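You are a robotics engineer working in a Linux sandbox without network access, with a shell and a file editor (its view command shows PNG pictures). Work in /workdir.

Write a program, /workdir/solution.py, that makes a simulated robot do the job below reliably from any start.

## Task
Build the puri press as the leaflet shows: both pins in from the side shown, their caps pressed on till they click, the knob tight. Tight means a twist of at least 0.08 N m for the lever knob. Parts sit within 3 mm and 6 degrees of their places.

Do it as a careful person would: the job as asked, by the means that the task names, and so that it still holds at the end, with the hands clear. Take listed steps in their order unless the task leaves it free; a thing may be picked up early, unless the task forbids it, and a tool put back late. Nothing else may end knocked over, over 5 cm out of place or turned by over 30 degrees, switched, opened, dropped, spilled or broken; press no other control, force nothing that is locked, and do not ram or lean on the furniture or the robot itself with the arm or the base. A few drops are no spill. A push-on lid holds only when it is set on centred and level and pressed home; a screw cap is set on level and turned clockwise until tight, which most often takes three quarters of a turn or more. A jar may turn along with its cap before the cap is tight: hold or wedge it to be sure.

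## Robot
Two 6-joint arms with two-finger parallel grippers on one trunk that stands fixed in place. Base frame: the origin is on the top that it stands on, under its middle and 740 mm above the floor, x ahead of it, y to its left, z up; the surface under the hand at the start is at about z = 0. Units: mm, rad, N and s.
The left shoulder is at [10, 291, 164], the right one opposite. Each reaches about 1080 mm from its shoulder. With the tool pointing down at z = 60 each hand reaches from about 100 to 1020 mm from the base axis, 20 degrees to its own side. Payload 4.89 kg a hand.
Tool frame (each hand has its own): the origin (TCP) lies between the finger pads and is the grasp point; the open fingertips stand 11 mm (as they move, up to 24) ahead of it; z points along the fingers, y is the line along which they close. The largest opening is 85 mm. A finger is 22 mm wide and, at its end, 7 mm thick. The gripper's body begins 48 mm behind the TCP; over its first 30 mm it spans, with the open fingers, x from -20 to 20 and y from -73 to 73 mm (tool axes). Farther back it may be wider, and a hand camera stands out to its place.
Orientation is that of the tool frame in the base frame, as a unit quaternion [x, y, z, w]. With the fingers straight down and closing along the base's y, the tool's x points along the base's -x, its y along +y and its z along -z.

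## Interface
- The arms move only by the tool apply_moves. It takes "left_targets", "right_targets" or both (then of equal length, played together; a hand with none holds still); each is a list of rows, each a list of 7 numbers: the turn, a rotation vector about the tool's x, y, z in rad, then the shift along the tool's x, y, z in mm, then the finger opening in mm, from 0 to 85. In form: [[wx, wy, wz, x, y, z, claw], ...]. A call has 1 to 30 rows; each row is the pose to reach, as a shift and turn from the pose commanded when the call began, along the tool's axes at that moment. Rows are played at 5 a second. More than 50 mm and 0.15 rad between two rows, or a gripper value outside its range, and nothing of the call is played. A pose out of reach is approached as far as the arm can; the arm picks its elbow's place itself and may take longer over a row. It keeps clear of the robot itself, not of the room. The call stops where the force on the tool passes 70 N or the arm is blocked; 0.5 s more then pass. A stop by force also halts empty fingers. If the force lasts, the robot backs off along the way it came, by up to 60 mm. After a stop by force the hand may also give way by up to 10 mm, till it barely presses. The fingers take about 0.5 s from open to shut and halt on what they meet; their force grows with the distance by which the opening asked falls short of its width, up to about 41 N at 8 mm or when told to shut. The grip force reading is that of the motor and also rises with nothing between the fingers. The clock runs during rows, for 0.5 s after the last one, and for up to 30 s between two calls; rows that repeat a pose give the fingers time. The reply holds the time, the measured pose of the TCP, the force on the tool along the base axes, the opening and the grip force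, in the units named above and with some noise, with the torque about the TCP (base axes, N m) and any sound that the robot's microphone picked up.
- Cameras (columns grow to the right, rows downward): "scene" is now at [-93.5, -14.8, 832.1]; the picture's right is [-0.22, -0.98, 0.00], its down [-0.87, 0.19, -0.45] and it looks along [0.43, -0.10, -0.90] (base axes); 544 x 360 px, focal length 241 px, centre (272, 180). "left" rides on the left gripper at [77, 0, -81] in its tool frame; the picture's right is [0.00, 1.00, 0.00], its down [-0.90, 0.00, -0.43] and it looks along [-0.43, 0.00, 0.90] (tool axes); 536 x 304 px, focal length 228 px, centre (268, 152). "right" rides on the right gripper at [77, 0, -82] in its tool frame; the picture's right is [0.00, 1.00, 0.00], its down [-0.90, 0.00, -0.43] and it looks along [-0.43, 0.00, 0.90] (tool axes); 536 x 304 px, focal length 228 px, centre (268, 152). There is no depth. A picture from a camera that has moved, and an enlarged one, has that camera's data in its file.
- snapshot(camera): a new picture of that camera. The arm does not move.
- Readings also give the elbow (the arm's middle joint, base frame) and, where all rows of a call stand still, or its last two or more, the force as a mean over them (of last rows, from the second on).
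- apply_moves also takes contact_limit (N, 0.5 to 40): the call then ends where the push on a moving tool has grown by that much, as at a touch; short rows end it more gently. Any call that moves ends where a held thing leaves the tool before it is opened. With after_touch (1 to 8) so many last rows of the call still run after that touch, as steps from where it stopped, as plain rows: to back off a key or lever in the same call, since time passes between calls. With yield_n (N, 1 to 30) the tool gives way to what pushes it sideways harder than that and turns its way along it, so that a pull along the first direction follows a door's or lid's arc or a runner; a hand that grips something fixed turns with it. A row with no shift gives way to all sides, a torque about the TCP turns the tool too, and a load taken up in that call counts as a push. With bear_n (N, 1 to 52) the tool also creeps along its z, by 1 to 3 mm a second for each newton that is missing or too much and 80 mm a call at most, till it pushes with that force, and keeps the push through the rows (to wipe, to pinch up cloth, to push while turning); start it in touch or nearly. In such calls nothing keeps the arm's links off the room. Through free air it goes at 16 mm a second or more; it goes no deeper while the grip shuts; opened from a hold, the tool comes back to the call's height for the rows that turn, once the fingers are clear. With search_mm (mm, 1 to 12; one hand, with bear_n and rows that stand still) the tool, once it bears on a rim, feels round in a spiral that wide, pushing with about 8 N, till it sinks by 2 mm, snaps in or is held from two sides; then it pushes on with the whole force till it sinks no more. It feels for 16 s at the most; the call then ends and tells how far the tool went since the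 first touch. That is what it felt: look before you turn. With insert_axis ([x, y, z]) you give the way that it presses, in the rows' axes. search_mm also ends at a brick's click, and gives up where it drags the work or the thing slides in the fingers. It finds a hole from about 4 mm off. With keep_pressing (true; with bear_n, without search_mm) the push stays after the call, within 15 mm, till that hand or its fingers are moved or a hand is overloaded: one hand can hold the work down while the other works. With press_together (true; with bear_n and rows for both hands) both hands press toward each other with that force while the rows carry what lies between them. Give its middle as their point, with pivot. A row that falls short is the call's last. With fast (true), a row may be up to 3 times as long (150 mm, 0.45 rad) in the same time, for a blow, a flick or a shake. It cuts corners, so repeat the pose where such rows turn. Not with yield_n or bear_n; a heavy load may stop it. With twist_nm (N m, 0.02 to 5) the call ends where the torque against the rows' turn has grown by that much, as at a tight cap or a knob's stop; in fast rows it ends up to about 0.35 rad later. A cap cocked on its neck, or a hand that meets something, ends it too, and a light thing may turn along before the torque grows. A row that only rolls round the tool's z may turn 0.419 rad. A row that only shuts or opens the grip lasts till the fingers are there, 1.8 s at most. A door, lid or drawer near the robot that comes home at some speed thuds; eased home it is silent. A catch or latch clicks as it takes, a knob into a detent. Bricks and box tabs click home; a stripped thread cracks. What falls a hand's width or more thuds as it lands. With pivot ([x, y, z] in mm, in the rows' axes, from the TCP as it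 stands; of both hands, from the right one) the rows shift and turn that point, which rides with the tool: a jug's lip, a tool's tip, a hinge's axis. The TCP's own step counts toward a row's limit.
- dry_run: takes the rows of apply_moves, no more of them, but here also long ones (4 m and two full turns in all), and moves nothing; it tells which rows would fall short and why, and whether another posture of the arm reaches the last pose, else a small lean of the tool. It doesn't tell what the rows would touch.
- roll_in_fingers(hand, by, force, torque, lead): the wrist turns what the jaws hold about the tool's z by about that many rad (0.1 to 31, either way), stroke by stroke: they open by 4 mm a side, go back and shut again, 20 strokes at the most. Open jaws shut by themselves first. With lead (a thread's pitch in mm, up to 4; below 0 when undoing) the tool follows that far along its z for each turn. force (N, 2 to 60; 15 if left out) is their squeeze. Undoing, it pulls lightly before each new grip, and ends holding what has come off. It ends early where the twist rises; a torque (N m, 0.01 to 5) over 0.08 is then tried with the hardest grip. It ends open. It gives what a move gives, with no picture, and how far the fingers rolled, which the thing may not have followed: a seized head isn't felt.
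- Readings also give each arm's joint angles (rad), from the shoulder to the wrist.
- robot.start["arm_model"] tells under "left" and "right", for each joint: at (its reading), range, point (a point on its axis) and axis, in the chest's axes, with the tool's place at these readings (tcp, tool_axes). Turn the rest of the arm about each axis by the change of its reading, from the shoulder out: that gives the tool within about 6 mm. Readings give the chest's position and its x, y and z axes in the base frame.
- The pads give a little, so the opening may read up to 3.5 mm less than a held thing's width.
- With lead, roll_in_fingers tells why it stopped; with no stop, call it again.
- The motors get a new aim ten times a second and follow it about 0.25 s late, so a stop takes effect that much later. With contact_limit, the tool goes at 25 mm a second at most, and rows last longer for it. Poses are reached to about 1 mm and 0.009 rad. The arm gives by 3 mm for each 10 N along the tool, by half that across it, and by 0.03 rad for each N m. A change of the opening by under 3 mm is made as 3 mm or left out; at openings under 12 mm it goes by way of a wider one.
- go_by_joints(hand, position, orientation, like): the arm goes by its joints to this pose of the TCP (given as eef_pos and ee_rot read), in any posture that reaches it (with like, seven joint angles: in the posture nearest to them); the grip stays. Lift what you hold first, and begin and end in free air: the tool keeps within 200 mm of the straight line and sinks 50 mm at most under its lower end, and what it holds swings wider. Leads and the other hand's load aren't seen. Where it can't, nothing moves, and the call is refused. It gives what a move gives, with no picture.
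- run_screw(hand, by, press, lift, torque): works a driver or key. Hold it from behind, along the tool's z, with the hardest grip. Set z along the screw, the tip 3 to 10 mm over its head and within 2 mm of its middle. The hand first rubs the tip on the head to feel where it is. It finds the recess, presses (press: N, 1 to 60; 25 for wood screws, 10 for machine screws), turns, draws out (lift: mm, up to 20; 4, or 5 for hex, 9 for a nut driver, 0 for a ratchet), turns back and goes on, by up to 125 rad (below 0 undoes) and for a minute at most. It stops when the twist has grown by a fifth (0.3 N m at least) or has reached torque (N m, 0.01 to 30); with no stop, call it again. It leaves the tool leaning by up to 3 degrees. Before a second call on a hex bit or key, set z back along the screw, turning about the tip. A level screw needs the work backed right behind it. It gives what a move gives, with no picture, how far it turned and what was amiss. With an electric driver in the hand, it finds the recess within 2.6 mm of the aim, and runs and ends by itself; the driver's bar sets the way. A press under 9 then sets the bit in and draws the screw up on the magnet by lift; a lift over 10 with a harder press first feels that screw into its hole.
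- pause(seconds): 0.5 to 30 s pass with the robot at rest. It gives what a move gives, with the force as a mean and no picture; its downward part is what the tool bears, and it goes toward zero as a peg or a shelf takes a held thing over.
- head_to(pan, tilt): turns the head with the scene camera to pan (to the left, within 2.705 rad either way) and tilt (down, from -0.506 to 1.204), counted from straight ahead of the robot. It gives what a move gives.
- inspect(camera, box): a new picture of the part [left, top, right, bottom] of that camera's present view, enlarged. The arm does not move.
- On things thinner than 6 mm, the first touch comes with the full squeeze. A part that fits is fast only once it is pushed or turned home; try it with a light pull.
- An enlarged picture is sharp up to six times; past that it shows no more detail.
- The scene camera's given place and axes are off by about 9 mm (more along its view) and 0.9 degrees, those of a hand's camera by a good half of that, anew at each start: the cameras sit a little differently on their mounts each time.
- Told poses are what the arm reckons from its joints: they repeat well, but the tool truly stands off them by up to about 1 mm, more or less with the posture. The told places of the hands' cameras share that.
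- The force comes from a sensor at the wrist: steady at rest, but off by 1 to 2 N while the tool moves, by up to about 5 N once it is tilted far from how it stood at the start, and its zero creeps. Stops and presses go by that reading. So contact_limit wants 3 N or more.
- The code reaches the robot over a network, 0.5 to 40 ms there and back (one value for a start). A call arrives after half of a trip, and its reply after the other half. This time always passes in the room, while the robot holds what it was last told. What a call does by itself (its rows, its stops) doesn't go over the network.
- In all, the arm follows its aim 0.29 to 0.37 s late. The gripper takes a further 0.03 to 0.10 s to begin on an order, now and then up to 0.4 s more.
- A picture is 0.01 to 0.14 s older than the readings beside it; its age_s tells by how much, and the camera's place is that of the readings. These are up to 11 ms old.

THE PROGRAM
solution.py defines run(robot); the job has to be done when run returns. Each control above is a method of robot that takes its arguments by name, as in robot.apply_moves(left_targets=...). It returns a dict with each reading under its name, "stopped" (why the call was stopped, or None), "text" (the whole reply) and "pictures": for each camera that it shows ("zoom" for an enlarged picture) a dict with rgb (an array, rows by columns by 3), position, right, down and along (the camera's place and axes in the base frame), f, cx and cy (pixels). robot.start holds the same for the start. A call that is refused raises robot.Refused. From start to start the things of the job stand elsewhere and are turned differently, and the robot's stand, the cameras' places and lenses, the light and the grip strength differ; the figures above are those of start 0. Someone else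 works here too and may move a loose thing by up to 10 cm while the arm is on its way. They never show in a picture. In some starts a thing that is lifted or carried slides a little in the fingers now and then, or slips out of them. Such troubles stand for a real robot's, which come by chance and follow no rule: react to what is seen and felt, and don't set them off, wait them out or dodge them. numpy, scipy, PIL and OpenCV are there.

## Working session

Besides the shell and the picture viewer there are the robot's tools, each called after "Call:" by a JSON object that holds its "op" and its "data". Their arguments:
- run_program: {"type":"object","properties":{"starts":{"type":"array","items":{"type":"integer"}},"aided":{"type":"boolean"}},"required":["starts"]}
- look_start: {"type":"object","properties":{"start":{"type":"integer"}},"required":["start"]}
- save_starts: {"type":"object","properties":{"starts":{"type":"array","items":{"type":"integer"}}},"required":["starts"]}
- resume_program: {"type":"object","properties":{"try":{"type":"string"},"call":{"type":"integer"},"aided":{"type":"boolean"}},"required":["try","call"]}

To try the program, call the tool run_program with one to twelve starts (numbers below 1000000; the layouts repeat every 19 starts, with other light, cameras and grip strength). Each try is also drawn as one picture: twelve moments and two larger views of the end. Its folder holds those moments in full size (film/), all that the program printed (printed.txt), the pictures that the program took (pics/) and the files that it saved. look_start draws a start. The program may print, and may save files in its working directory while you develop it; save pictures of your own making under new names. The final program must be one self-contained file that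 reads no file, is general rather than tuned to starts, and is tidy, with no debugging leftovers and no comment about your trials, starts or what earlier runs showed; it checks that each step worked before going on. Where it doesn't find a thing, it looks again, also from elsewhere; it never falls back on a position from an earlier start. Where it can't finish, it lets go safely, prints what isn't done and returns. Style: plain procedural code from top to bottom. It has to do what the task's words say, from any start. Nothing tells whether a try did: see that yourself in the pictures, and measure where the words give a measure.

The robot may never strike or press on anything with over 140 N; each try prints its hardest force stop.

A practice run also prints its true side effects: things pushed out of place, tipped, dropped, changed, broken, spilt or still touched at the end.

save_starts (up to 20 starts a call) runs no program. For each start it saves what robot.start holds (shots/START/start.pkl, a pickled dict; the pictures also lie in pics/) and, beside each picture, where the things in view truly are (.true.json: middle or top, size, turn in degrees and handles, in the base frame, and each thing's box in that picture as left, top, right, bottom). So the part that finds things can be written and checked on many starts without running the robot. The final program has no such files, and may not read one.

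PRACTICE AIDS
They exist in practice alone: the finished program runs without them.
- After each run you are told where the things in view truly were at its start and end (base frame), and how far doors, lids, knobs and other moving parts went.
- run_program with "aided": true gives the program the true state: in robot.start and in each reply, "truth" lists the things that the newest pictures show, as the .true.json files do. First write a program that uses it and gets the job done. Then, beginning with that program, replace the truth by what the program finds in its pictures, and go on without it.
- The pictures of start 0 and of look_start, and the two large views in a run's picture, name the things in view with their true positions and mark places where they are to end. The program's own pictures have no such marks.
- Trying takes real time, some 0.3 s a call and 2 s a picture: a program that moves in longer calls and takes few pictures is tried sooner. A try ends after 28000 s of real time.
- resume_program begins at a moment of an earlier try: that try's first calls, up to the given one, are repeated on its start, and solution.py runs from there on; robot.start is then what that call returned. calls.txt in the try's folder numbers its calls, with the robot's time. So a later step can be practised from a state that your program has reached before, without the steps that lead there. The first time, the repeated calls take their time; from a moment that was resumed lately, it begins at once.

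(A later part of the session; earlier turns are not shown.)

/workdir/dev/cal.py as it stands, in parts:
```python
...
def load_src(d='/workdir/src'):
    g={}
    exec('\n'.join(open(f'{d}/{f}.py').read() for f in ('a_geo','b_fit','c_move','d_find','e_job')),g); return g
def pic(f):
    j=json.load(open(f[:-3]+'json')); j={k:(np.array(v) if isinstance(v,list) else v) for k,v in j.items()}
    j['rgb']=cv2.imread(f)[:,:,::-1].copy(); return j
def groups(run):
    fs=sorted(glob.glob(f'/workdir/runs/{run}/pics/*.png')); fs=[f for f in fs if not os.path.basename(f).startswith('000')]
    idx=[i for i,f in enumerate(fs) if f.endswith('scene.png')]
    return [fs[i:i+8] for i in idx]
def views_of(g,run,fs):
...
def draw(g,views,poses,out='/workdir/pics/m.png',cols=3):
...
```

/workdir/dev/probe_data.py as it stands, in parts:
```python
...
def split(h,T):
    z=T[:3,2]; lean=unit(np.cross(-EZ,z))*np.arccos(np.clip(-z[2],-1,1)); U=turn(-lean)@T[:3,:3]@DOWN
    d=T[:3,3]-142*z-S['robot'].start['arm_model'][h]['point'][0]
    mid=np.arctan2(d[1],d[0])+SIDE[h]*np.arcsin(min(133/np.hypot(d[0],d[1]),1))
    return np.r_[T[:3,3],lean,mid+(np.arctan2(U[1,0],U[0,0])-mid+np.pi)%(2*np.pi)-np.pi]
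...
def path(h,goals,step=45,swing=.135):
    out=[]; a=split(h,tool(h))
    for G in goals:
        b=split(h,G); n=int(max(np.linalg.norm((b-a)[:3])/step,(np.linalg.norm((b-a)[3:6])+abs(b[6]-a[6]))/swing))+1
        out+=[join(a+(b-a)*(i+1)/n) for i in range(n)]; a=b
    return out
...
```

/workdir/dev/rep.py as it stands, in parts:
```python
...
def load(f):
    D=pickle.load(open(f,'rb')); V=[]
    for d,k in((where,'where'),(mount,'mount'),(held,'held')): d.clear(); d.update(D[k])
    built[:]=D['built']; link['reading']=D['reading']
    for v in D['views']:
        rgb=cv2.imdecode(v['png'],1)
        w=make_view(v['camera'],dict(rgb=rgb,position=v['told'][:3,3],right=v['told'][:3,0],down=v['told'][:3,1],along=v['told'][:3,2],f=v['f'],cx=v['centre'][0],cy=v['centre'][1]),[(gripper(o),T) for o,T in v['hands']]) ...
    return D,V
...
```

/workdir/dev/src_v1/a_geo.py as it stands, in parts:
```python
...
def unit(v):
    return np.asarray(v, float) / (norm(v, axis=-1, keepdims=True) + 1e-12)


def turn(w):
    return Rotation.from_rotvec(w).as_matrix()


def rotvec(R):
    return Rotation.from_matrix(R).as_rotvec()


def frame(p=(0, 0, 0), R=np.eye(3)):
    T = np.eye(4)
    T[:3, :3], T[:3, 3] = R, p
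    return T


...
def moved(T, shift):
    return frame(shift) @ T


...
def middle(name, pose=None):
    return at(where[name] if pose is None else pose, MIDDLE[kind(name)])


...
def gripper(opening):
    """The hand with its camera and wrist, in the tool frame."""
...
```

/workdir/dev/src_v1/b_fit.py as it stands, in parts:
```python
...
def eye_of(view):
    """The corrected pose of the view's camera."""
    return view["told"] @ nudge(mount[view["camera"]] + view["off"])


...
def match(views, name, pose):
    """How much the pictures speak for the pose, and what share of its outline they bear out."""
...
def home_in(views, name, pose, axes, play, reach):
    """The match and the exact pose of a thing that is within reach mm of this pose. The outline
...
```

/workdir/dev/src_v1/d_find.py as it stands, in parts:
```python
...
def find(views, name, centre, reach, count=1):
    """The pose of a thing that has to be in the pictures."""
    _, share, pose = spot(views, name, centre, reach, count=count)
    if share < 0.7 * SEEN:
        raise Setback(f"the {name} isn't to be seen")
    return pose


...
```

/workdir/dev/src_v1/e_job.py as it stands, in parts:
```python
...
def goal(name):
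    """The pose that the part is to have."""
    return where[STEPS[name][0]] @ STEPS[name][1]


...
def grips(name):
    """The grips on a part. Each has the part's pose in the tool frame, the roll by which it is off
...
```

View /workdir/pics/m.png

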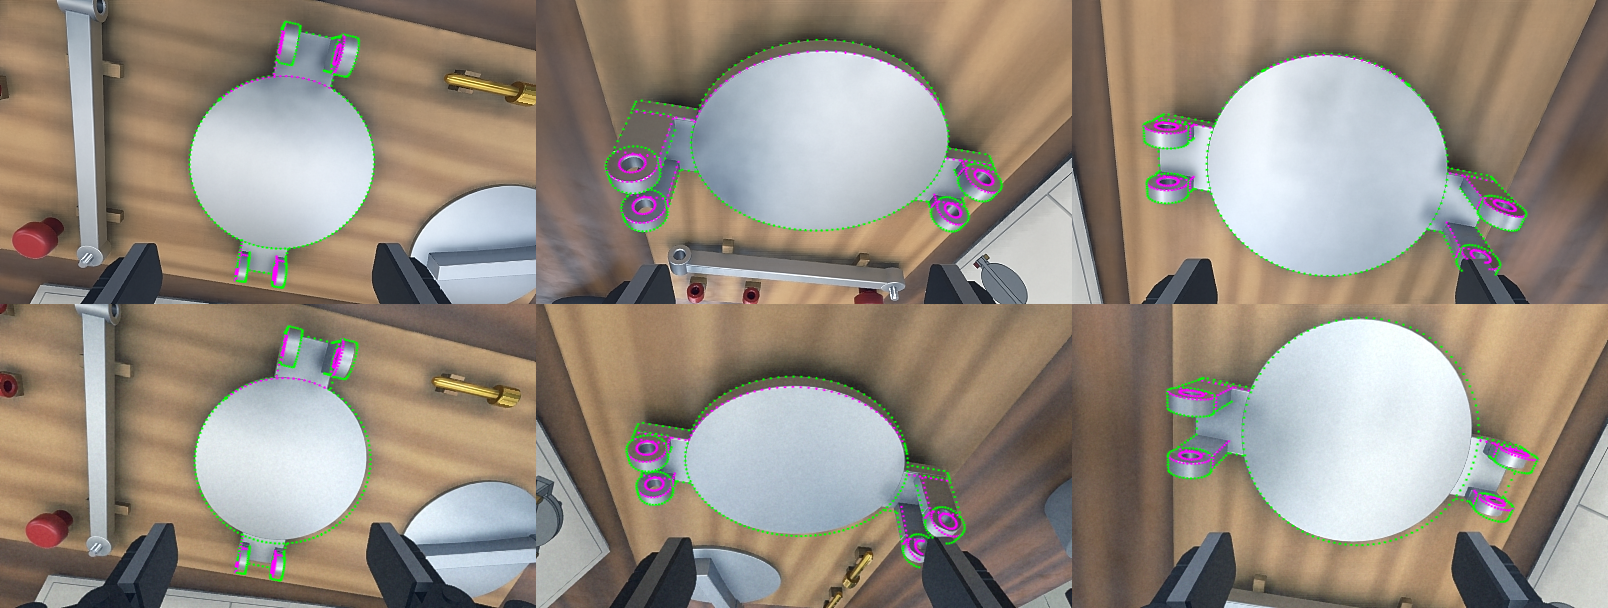

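```bash
cd /workdir/dev && cat > t1b.py <<'E'
from cal import *
g=load_src(); globals().update(g)
run='043_start310008'
fs=groups(run)[1]
mount.update({c:np.zeros(6) for c in ('scene','left','right')})
V=views_of(g,run,fs); views=V[5:]
base=frame([283,0.5,11])
for v in views:
    C=eye_of(v); ray=unit(middle('base',base)-C[:3,3]); print(v['f'],v['centre'])
    for d in (0,8,16,24,32,40):
        ev,sh,p=home_in([v],'base',moved(base,d*ray),np.eye(3),np.array([8,8,8,1,1,10]),10)
        print(d,round(ev),round(sh,2),(p[:3,3]-base[:3,3])@C[:3,:3],rotvec(p[:3,:3]))
E
python t1b.py; grep -h '<calibrate' ../runs/*/log.txt | sed -e 's/.*L\[/[/' | python -c "
import sys,re,numpy as np
np.set_printoptions(precision=2,suppress=True,linewidth=200)
M=[];S=[]
for l in sys.stdin:
    g=[np.array(x.split(),float) for x in re.findall(r'\[([^\]]*)\]',l)]
    if len(g)==3 and len(g[2])==7: M+=g[:2]; S+=[g[2][1:4].min(),g[2][4:].min()]
M=np.array(M);S=np.array(S);print(len(M),M.mean(0),M.std(0),M.min(0),M.max(0))
for i in np.argsort(S)[:14]: print(S[i],M[i])
print(np.percentile(S,[5,25,50]))
print(np.sort(M[:,2]))
"
```

```text
291.5 [266.8 180.3]
0 134 0.55 [ 0.45 -2.32 14.63] [-0.01 -0.02  0.  ]
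8 236 0.71 [ 0.87 -4.97 18.44] [-0.01 -0.01 -0.  ]
16 239 0.72 [ 0.87 -4.97 18.5 ] [-0.01 -0.01 -0.  ]
24 236 0.71 [ 0.87 -4.97 18.44] [-0.01 -0.01 -0.  ]
32 238 0.72 [ 0.87 -4.98 18.48] [-0.01 -0.01 -0.  ]
40 232 0.71 [ 0.97 -5.29 18.88] [-0.01 -0.   -0.  ]
349.6 [266.9 186.8]
0 215 0.67 [ 2.41 -5.23 17.24] [-0.   -0.   -0.01]
8 253 0.72 [ 2.15 -5.46 17.88] [ 0.   -0.01 -0.  ]
16 253 0.72 [ 2.15 -5.47 17.9 ] [ 0.   -0.01 -0.  ]
24 253 0.72 [ 2.15 -5.47 17.9 ] [ 0.   -0.01 -0.  ]
32 253 0.72 [ 2.14 -5.48 17.93] [ 0.   -0.01 -0.  ]
40 -47 0.28 [ 0.36 -3.8  26.62] [-0.01  0.01  0.04]
334.4 [265.7 183.8]
0 59 0.44 [ 4.2  -2.91 13.79] [ 0.   -0.03 -0.  ]
8 223 0.69 [ 1.75 -4.54 18.95] [-0.  0. -0.]
16 223 0.69 [ 1.75 -4.54 18.96] [-0.  0. -0.]
24 223 0.69 [ 1.75 -4.54 18.95] [-0.  0. -0.]
32 222 0.69 [ 1.73 -4.54 18.95] [-0.  0. -0.]
40 37 0.41 [-0.17 -5.   23.92] [-0.01  0.    0.  ]
192 [-0.32  0.62 -0.58  0.03  0.05 -0.1 ] [2.92 3.18 6.06 0.5  0.52 0.49] [ -8.1  -10.98 -15.32  -2.31  -1.45  -1.37] [ 7.76  9.97 16.33  1.82  1.91  1.63]
0.48 [ -1.59   7.9  -15.32   1.82  -0.05  -0.21]
0.51 [ 2.31 -3.59  0.27 -0.25 -1.24  0.13]
0.51 [ 4.28 -4.29 -4.23  0.14  0.4   0.66]
0.53 [3.9  0.44 6.55 1.14 0.8  0.32]
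0.54 [-2.15  0.51 -7.26 -0.45  0.08 -1.16]
0.55 [ 1.81 -0.42  2.06 -0.06  0.12 -0.2 ]
0.55 [-3.66 -2.14 -0.06  0.8  -0.49 -0.25]
0.55 [-2.07 -2.4  16.33  0.57 -0.56  0.43]
0.56 [-5.41 -0.24 -2.71 -0.52  0.22 -0.22]
0.57 [-3.16 -1.37  3.76 -1.01 -0.5  -0.4 ]
0.57 [ 0.15 -0.67  9.43 -0.66 -0.93 -0.82]
0.57 [  0.08  -3.66 -14.79   0.     1.08  -0.4 ]
0.57 [ 1.01  0.38  3.12 -0.37  0.22 -0.01]
0.58 [ 1.04  0.7   2.71 -0.3   0.24 -0.11]
[0.57 0.63 0.66]
[-15.32 -14.91 -14.79 -13.31 -13.05 -12.88 -12.45 -12.16 -11.89 -10.91 -10.51 -10.35  -9.86  -9.76  -9.56  -9.24  -8.97  -8.83  -8.45  -8.4   -8.35  -8.33  -8.27  -8.04  -7.83  -7.71  -7.51  -7.41
  -7.26  -7.24  -6.93  -6.46  -6.23  -6.11  -6.1   -6.    -5.96  -5.7   -5.7   -5.54  -5.34  -5.34  -5.26  -5.23  -5.06  -4.96  -4.9   -4.88  -4.79  -4.75  -4.67  -4.48  -4.24  -4.23  -3.96  -3.61
  -3.56  -3.42  -3.31  -3.17  -3.08  -3.05  -2.9   -2.71  -2.67  -2.55  -2.53  -2.46  -2.46  -2.45  -2.32  -2.29  -2.29  -2.22  -2.2   -2.2   -2.13  -2.11  -1.78  -1.69  -1.31  -0.99  -0.93  -0.81
  -0.77  -0.76  -0.66  -0.54  -0.54  -0.48  -0.42  -0.4   -0.39  -0.36  -0.28  -0.27  -0.21  -0.1   -0.06  -0.     0.03   0.12   0.14   0.2    0.27   0.39   0.45   0.45   0.48   0.51   0.55   0.58
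   0.64   0.73   0.78   0.8    0.94   0.96   1.02   1.23   1.24   1.38   1.38   1.38   1.45   1.46   1.59   1.73   1.96   1.97   2.04   2.06   2.12   2.34   2.34   2.39   2.69   2.71   2.91   3.07
   3.12   3.14   3.16   3.24   3.34   3.4    3.42   3.5    3.76   3.84   3.87   3.91   3.99   3.99   4.27   4.27   4.31   4.32   4.36   4.37   4.82   4.89   4.95   5.2    5.35   5.44   5.92   6.55
   6.63   6.96   7.08   7.21   7.75   7.83   8.06   8.08   8.1    8.63   8.71   8.73   8.81   9.28   9.31   9.43  10.17  10.69  11.1   11.21  12.11  13.21  14.36  16.33]
```

```bash
cd /workdir && python - <<'E'
import cv2,numpy as np,glob,json,os
d='/workdir/runs/043_start310006/pics/'
fs=sorted(glob.glob(d+'*_zoom.png'))
print(len(fs)); 
for i,f in enumerate(fs): print(i,os.path.basename(f)[:3],np.round(json.load(open(f[:-3]+'json'))['position']).astype(int),end='; ')
ims=[]
for f in fs[51:66]:
    im=cv2.resize(cv2.imread(f),(536,304)); j=json.load(open(f[:-3]+'json'))
    cv2.putText(im,f"{os.path.basename(f)[:3]} {np.round(j['position'])}",(3,14),0,0.5,(0,255,255),1,cv2.LINE_AA); ims.append(im)
cv2.imwrite('/workdir/pics/m.png',np.vstack([np.hstack(ims[i:i+3]) for i in range(0,15,3)]))
E
```

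```text
105
0 010 [-91   0 833]; 1 015 [161  38 252]; 2 019 [233 203 173]; 3 025 [236 -36 219]; 4 032 [159  36 253]; 5 037 [ 236 -126  174]; 6 043 [234 114 220]; 7 051 [192 220 428]; 8 058 [ 189 -120  428]; 9 062 [-91   0 833]; 10 069 [219 116 241]; 11 074 [158 345 240]; 12 081 [345 248 174]; 13 094 [324  52 195]; 14 095 [ 399 -153  231]; 15 097 [322  52 172]; 16 098 [ 399 -153  231]; 17 103 [322  51 196]; 18 104 [ 399 -153  231]; 19 114 [104  79 222]; 20 119 [ 51 279 220]; 21 127 [134 271 187]; 22 141 [324 147 204]; 23 142 [ 418 -180  282]; 24 146 [323 203 153]; 25 147 [ 418 -180  281]; 26 151 [323 183 154]; 27 152 [ 418 -180  281]; 28 155 [323 148 154]; 29 156 [ 418 -180  281]; 30 159 [322 140 204]; 31 160 [ 418 -180  281]; 32 168 [178 -75 209]; 33 172 [ 131 -264  210]; 34 179 [ 209 -265  176]; 35 194 [414 283 280]; 36 195 [355 -61 185]; 37 198 [414 283 280]; 38 199 [357 -71 139]; 39 225 [111  -9 233]; 40 226 [369 -56 187]; 41 234 [161 -10 247]; 42 239 [ 102 -243  247]; 43 248 [  99 -147  169]; 44 258 [125 278 415]; 45 266 [ 126 -175  416]; 46 269 [-91   0 833]; 47 273 [160  -8 247]; 48 277 [ 102 -243  246]; 49 284 [ 124 -146  169]; 50 298 [210 262 262]; 51 299 [169  60 218]; 52 301 [210 262 262]; 53 302 [173  56 196]; 54 309 [210 262 262]; 55 310 [172  56 223]; 56 319 [126 381 385]; 57 327 [ 131 -281  388]; 58 330 [-91   0 833]; 59 335 [204 -80 298]; 60 339 [143 154 298]; 61 346 [191 219 432]; 62 352 [ 192 -122  435]; 63 355 [-91   0 833]; 64 360 [347  13 279]; 65 364 [287 246 278]; 66 369 [348  14 279]; 67 373 [287 247 278]; 68 377 [355  21 276]; 69 382 [294 254 276]; 70 388 [192 218 432]; 71 394 [ 192 -122  433]; 72 397 [-91   0 833]; 73 404 [380  10 243]; 74 408 [320 244 242]; 75 414 [128 274 417]; 76 421 [ 128 -177  417]; 77 424 [-91   0 833]; 78 428 [380   2 238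]; 79 433 [319 236 240]; 80 440 [126 381 385]; 81 446 [ 130 -281  388]; 82 449 [-91   0 833]; 83 454 [382  82 269]; 84 458 [390 395 309]; 85 464 [193 217 432]; 86 470 [ 192 -121  433]; 87 473 [-91   0 833]; 88 478 [346  21 280]; 89 482 [287 255 278]; 90 488 [190 220 432]; 91 494 [ 193 -121  434]; 92 497 [-91   0 833]; 93 501 [386  12 237]; 94 506 [322 245 239]; 95 512 [128 275 418]; 96 518 [ 129 -177  417]; 97 521 [-91   0 833]; 98 526 [380   2 238]; 99 530 [320 236 237]; 100 537 [126 380 385]; 101 543 [ 130 -282  388]; 102 546 [-91   0 833]; 103 551 [381 -36 290]; 104 555 [328 234 230]; 
```

View /workdir/pics/m.png

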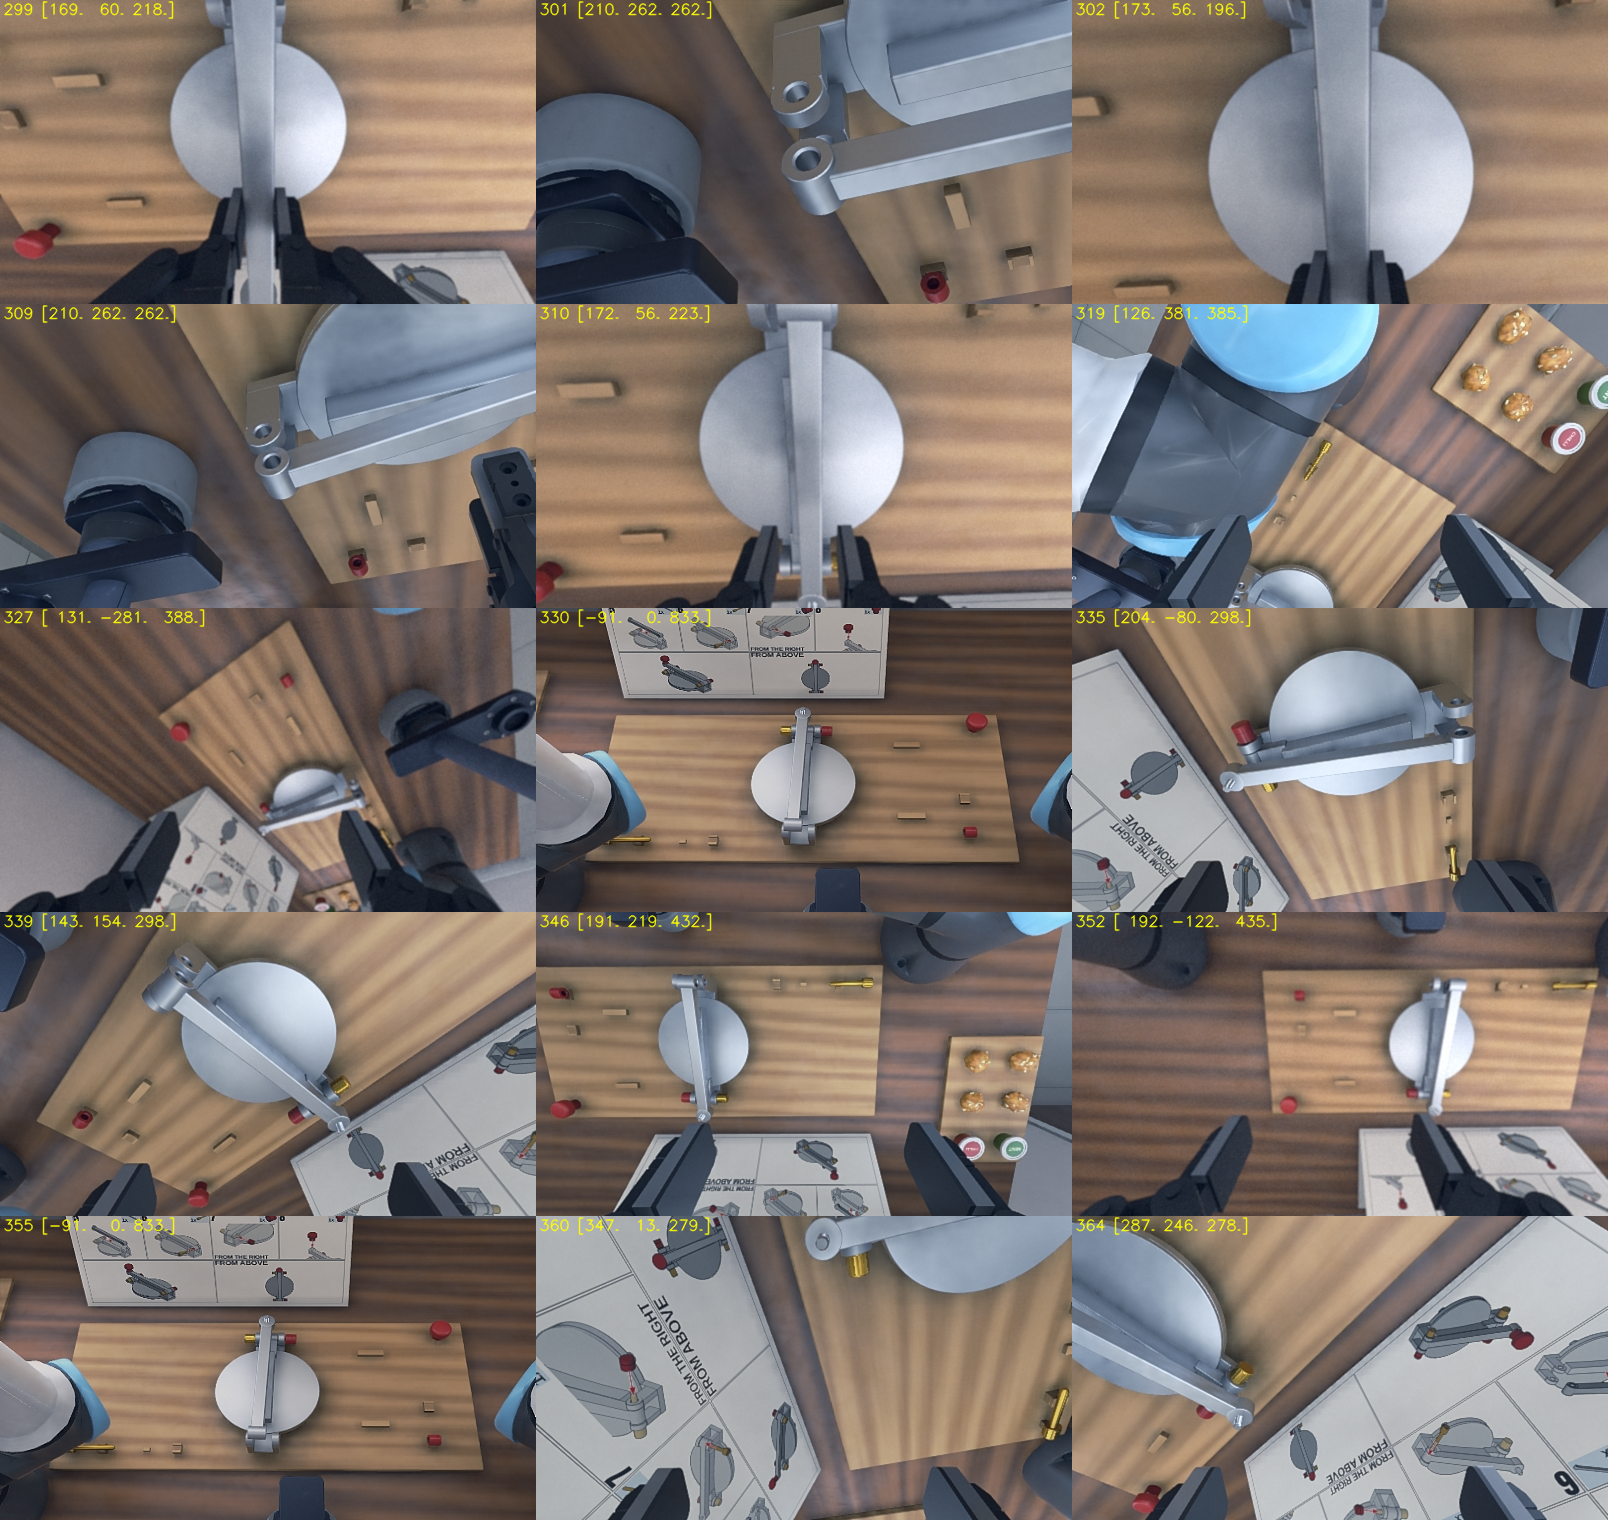

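```bash
cd /workdir/dev && cat >> cal.py <<'E'
def offline_cal(g,run,k=0):
    fs=groups(run)[k]; G=g
    G['where'].clear(); G['mount'].update({c:np.zeros(6) for c in ('scene','left','right')})
    V=views_of(g,run,fs); views=V[1:]
    exec('''
point=middle('base',find(views[:1],'base',np.array([330,0,20]),(220,330),2))
where['leaflet']=find([wide],'leaflet',point+190*EX,(150,280),2)
alone=[find([v],'base',point,(45,45)) for v in views]
guess=frame([*np.mean(alone,0)[:2,3],BOARD],turn(rotvec(alone[1][:3,:3])*EZ))
for view,pose in zip(views,alone):
    off=inv(view['told'])@guess@inv(pose)@eye_of(view); view['off']=np.r_[off[:3,3],100*rotvec(off[:3,:3])]
where.update(fit(views,{'base':(guess,np.eye(3),[10,10,1,.1,.1,5])},[1.5,1,1,.6,.6,.5],calibrate=True))
where['leaflet']=find([wide],'leaflet',middle('leaflet'),(50,50),2)
''',dict(G,views=views,wide=V[0]))
    return views
def view_at(g,run,n,cam,hands=()):
    p=pic(f'/workdir/runs/{run}/pics/{n:03d}_zoom.png'); v=g['make_view'](cam,p,list(hands)); v['raw']=p['rgb']; return v
E
cat > t2b.py <<'E'
from cal import *
import pickle
g=load_src(); globals().update(g)
run='043_start310006'
offline_cal(g,run); print(where['base'][:3,3],mount); pickle.dump((dict(where),dict(mount)),open('c6.pkl','wb'))
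for n in ('plate','far pin','far cap'): where[n]=goal(n); built.append(n)
place=frame([77,0,-81.5],np.array([[0,1,0],[-0.9035,0,-0.4286],[-0.4286,0,0.9035]]).T)
out=[]
for a,b in ((298,299),(301,302),(309,310)):
    V=[view_at(g,run,a,'left'),view_at(g,run,b,'right')]
    TL,TR=(v['told']@inv(place) for v in V); print('tool',TR[:3,3],TR[:3,0])
    for v in V: v['hands']=[(gripper(85),TL),(gripper(16),TR)]
    grip=[x for x in grips('lever') if x['point'][0]==105 and not x['roll'] and abs(x['pose'][2,2]+1)<1e-3 and (TR@x['pose'])[0,0]>0][0]
    where['lever']=TR@grip['pose'] if a<305 else goal('lever')
    print('rel',(inv(goal('lever'))@where['lever'])[:3,3],rotvec((inv(goal('lever'))@where['lever'])[:3,:3]))
    print([[round(match([v],n,where[n])[1],2) for v in V] for n in ('base','plate','lever')])
    draw(g,V,{n:where[n] for n in ('base','lever')},cols=2); out.append(cv2.imread('/workdir/pics/m.png'))
cv2.imwrite('/workdir/pics/m.png',cv2.resize(np.vstack(out),None,fx=1.4,fy=1.4))
E
python t2b.py
```

```text
[231.55  50.5   11.25] {'scene': array([ -1.84,  -3.13, -15.79,   0.19,  -1.27,  -0.21]), 'left': array([-2.67, -2.58, 16.48,  0.46, -0.2 ,  0.38]), 'right': array([ 4.04, -4.03, -4.43,  0.18,  0.54,  0.42])}
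tool [244.63  53.65 135.34] [-1.    0.05  0.01]
rel [ 1.15  8.7  52.43] [-0.02  0.01 -0.06]
[[np.float64(0.41), np.float64(0.31)], [np.float64(0.52), np.float64(0.14)], [np.float64(0.43), np.float64(0.62)]]
tool [247.61  53.4  112.83] [-1.    0.04  0.02]
rel [ 3.94  8.   31.02] [ 0.    0.02 -0.05]
[[np.float64(0.34), np.float64(0.18)], [np.float64(0.61), np.float64(0.11)], [np.float64(0.51), np.float64(0.46)]]
tool [247.6   53.47 140.61] [-1.    0.03  0.01]
rel [0. 0. 0.] [0. 0. 0.]
[[np.float64(0.32), np.float64(0.2)], [np.float64(0.56), np.float64(0.12)], [np.float64(0.23), np.float64(0.27)]]
```

View /workdir/pics/m.png

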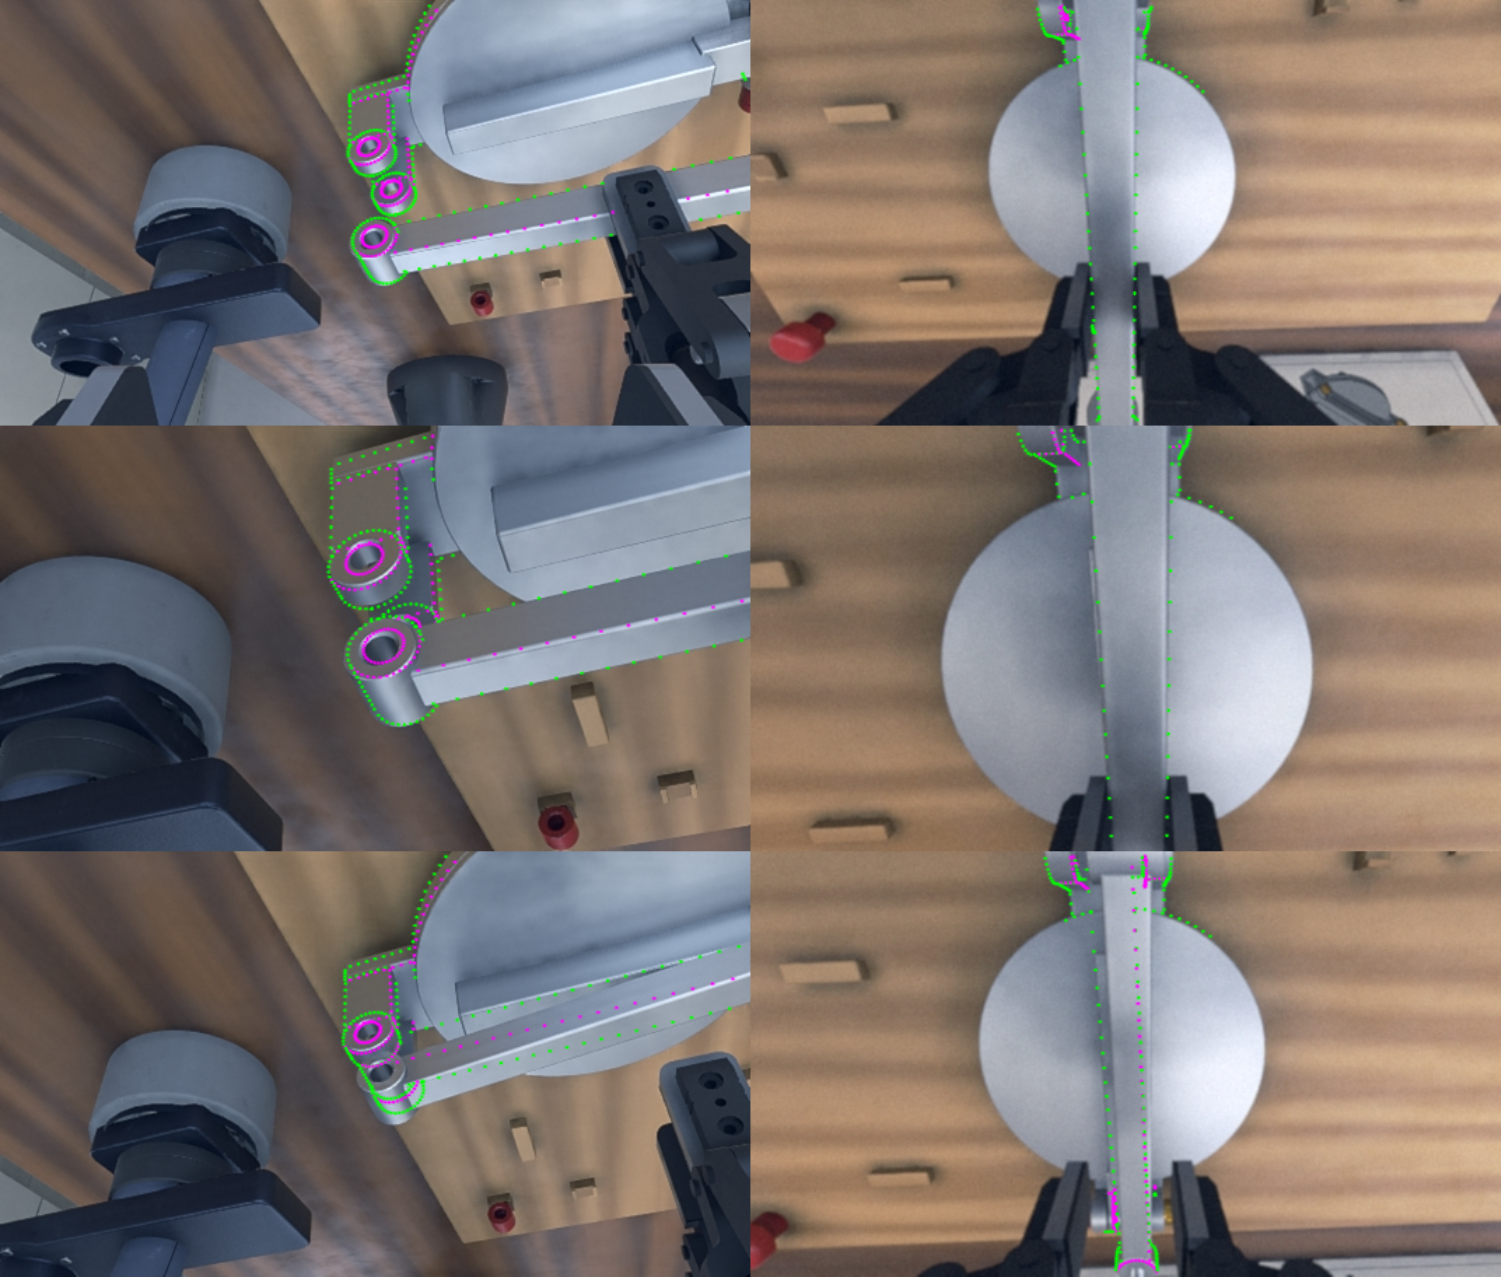

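```bash
cd /workdir && python - <<'E'
import re,glob,numpy as np
np.set_printoptions(precision=1,suppress=True,linewidth=220)
for f in sorted(glob.glob('runs/04[1-4]*/log.txt')+glob.glob('runs/035*/log.txt')):
    L=[l for l in open(f) if '<measure' in l]
    rows=[]
    for l in L:
        m=re.search(r'<measure (\w+ ?\w*) rel.*base \[([^\]]*)\] (\S+)',l); p=np.array(m.group(2).split(),float); y=np.radians(float(m.group(3)))
        rows.append((m.group(1).replace(' rel',''),p[1]-93*np.sin(y),np.degrees(y)))
    i=next((k for k,r in enumerate(rows) if r[0].startswith('lever')),None)
    if i is None: continue
    ys=np.array([r[2] for r in rows])
    print(f[5:20],'near-hinge y before/after lever: %.1f %.1f %.1f'%(rows[i-1][1],rows[i][1],rows[i+1][1]),' yaw',ys[max(i-9,0):i],'|',ys[i:i+3])
E
```

```text
035_start2014/l near-hinge y before/after lever: -49.2 -49.5 -49.2  yaw [-0.1 -0.  -0.1 -0.1 -0.2 -0.2 -0.4 -0.3 -1. ] | [-1.  -1.  -1.1]
035_start2015/l near-hinge y before/after lever: -1.2 -0.8 -0.5  yaw [ 0.2  0.4  0.2  0.2  0.3 -0.   0.2  0.2  0.1] | [ 0.1  0.1 -0. ]
035_start2016/l near-hinge y before/after lever: 50.0 50.3 50.5  yaw [-0.1  0.1  0.  -0.  -0.1 -0.  -0.1 -0.  -0.9] | [-1.4 -1.6 -1. ]
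035_start2017/l near-hinge y before/after lever: -101.9 -97.2 -97.3  yaw [-0.1  0.2 -0.1 -0.2 -0.2 -0.1 -0.1  0.1 -0.5] | [-2.  -1.8 -2. ]
035_start2018/l near-hinge y before/after lever: -0.2 0.1 -0.0  yaw [-0.   0.2  0.1 -0.1 -0.1 -0.1  0.1  0.1 -0.8] | [-1.  -0.9 -0.8]
035_start2023/l near-hinge y before/after lever: 1.6 1.2 1.4  yaw [ 0.1  0.   0.2  0.2 -0.1  0.  -0.1  0.1 -0.7] | [-0.6 -0.7 -0.7]
035_start2024/l near-hinge y before/after lever: 3.5 2.2 2.1  yaw [-0.1  0.1  0.1 -0.  -0.  -0.  -0.2  0.  -2.7] | [-2.4 -2.3 -2.3]
035_start2025/l near-hinge y before/after lever: 50.0 50.2 50.4  yaw [ 0.4  0.4  0.4  0.4  0.3  0.1  0.3  0.4 -0.2] | [-0.  -0.3 -0. ]
035_start2026/l near-hinge y before/after lever: 50.2 50.4 50.7  yaw [ 0.2  0.3  0.2  0.3  0.1  0.2  0.   0.2 -0.1] | [-0.3 -0.1 -0.2]
035_start2031/l near-hinge y before/after lever: -0.1 0.0 0.4  yaw [ 0.3  0.5  0.4  0.3  0.1  0.2  0.1  0.4 -0.3] | [-0.3 -0.5 -0.7]
035_start2032/l near-hinge y before/after lever: 1.6 1.4 1.4  yaw [-0.   0.1 -0.   0.   0.  -0.1 -0.1 -0.1 -0.3] | [-0.4 -0.3 -0.3]
035_start2036/l near-hinge y before/after lever: -98.8 -99.2 -98.7  yaw [-0.1  0.  -0.   0.1 -0.1 -0.1 -0.  -0.  -0.6] | [-0.5 -0.4 -0.6]
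041_start5000/l near-hinge y before/after lever: -98.1 -98.7 -98.3  yaw [-0.2 -0.1 -0.1 -0.2 -0.3 -0.3 -0.1 -0.1 -0.4] | [-0.5 -0.4 -0.5]
041_start5001/l near-hinge y before/after lever: 1.3 1.3 1.5  yaw [ 0.1  0.  -0.1 -0.2  0.3  0.   0.  -1.  -1.1] | [-1.  -1.1 -1.2]
041_start5002/l near-hinge y before/after lever: -49.5 -49.4 -49.2  yaw [ 0.2  0.3  0.4  0.2  0.1  0.2  0.1  0.1 -0.3] | [-0.3 -0.5 -0.4]
041_start5003/l near-hinge y before/after lever: -49.5 -49.8 -49.5  yaw [ 0.3  0.3  0.4  0.4  0.3  0.3 -0.1  0.2 -1.4] | [-1.5 -1.3 -1.4]
041_start5004/l near-hinge y before/after lever: 0.2 0.1 -0.0  yaw [-0.   0.   0.2  0.1 -0.1 -0.  -0.1 -0.1 -0.8] | [-0.9 -1.  -0.9]
041_start5005/l near-hinge y before/after lever: 7.3 4.7 1.9  yaw [-0.2  0.  -0.1 -0.1 -0.1 -0.1 -0.2  0.1 -3.2] | [-2.  -1.8 -1.9]
041_start5006/l near-hinge y before/after lever: 0.7 0.7 1.0  yaw [-0.1 -0.2 -0.  -0.   0.  -0.  -0.2 -0.  -0.3] | [-0.5 -0.5 -0.4]
041_start5007/l near-hinge y before/after lever: 3.2 2.9 3.0  yaw [-0.1 -0.4 -0.1 -0.  -0.2 -0.1 -0.6 -0.3 -2. ] | [-2.2 -2.1 -2. ]
041_start5008/l near-hinge y before/after lever: 50.8 50.4 50.6  yaw [-0.1  0.1  0.2  0.  -0.  -0.  -0.4 -0.2 -1. ] | [-1.3 -0.9 -1. ]
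041_start5009/l near-hinge y before/after lever: 51.1 51.2 51.2  yaw [-0.   0.2 -0.   0.1 -0.1  0.1 -0.   0.  -1.5] | [-1.6 -1.4 -1.5]
041_start5010/l near-hinge y before/after lever: 48.6 49.5 49.9  yaw [ 0.1  0.1  0.3  0.2  0.1  0.  -0.1  0.1 -0.7] | [-0.8 -0.6 -0.8]
041_start5011/l near-hinge y before/after lever: 51.7 51.7 51.8  yaw [-0.1  0.2  0.   0.1  0.1  0.1 -0.2 -0.1 -1.7] | [-1.9 -1.5 -1.9]
042_start70012/ near-hinge y before/after lever: -48.4 -48.3 -48.0  yaw [-0.1  0.1 -0.1 -0.   0.   0.1 -0.1 -0.  -1.9] | [-2.  -1.8 -1.9]
042_start70013/ near-hinge y before/after lever: 7.6 0.7 0.6  yaw [ 0.   0.2  0.2  0.2  0.   0.1 -0.1 -0.  -3.6] | [-2.2 -1.3 -1.5]
042_start70014/ near-hinge y before/after lever: 0.3 -0.3 0.0  yaw [-0.   0.   0.2 -0.1 -0.   0.1 -0.2 -0.  -0.7] | [-0.7 -0.5 -0.7]
042_start70015/ near-hinge y before/after lever: -49.7 -49.9 -49.7  yaw [-0.2 -0.2 -0.  -0.1 -0.2 -0.1 -0.4 -0.2 -1. ] | [-0.9 -1.1 -1.2]
042_start70016/ near-hinge y before/after lever: -0.9 -0.4 -0.0  yaw [-0.   0.3  0.1  0.1  0.1  0.1 -0.1  0.1 -0.2] | [-0.3 -0.3 -0.6]
042_start70017/ near-hinge y before/after lever: 49.8 50.2 50.1  yaw [ 0.1  0.1  0.2  0.   0.1 -0.   0.   0.1 -0.6] | [-0.8 -0.5 -0.3]
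042_start70018/ near-hinge y before/after lever: -99.2 -99.3 -99.4  yaw [-0.1  0.1  0.1  0.2  0.1 -0.   0.2  0.  -0.3] | [-0.3 -0.4 -0.4]
042_start70019/ near-hinge y before/after lever: 1.5 0.9 0.8  yaw [ 0.2  0.2  0.1 -0.   0.1  0.2  0.1  0.1 -1.6] | [-1.5 -1.4 -1.4]
042_start70020/ near-hinge y before/after lever: -49.1 -49.2 -49.1  yaw [-0.2  0.1  0.1 -0.2 -0.1 -0.2 -0.1 -0.2 -0.6] | [-0.7 -0.9 -0.8]
042_start70021/ near-hinge y before/after lever: -50.3 -50.4 -50.2  yaw [ 0.2  0.2  0.3  0.1  0.1  0.   0.   0.1 -0.4] | [-0.2 -0.3 -0.3]
042_start70022/ near-hinge y before/after lever: 1.8 1.7 1.9  yaw [-0.2  0.1  0.  -0.1 -0.2 -0.2 -0.1  0.1 -0.8] | [-1. -1. -1.]
042_start70023/ near-hinge y before/after lever: -0.3 0.6 1.0  yaw [ 0.1  0.3  0.2  0.1  0.2  0.3  0.1  0.2 -0.6] | [-0.8 -0.6 -0.6]
044_start310006 near-hinge y before/after lever: 49.7 50.2 50.5  yaw [ 0.2  0.3  0.1  0.2  0.2  0.1  0.   0.3 -0.4] | [-0.5 -0.8 -0.6]
044_start310008 near-hinge y before/after lever: -0.6 0.2 0.6  yaw [ 0.8  0.4  0.4  0.4  0.3  0.5  0.7  0.5 -0.1] | [-0.2 -0.7 -0.3]
```

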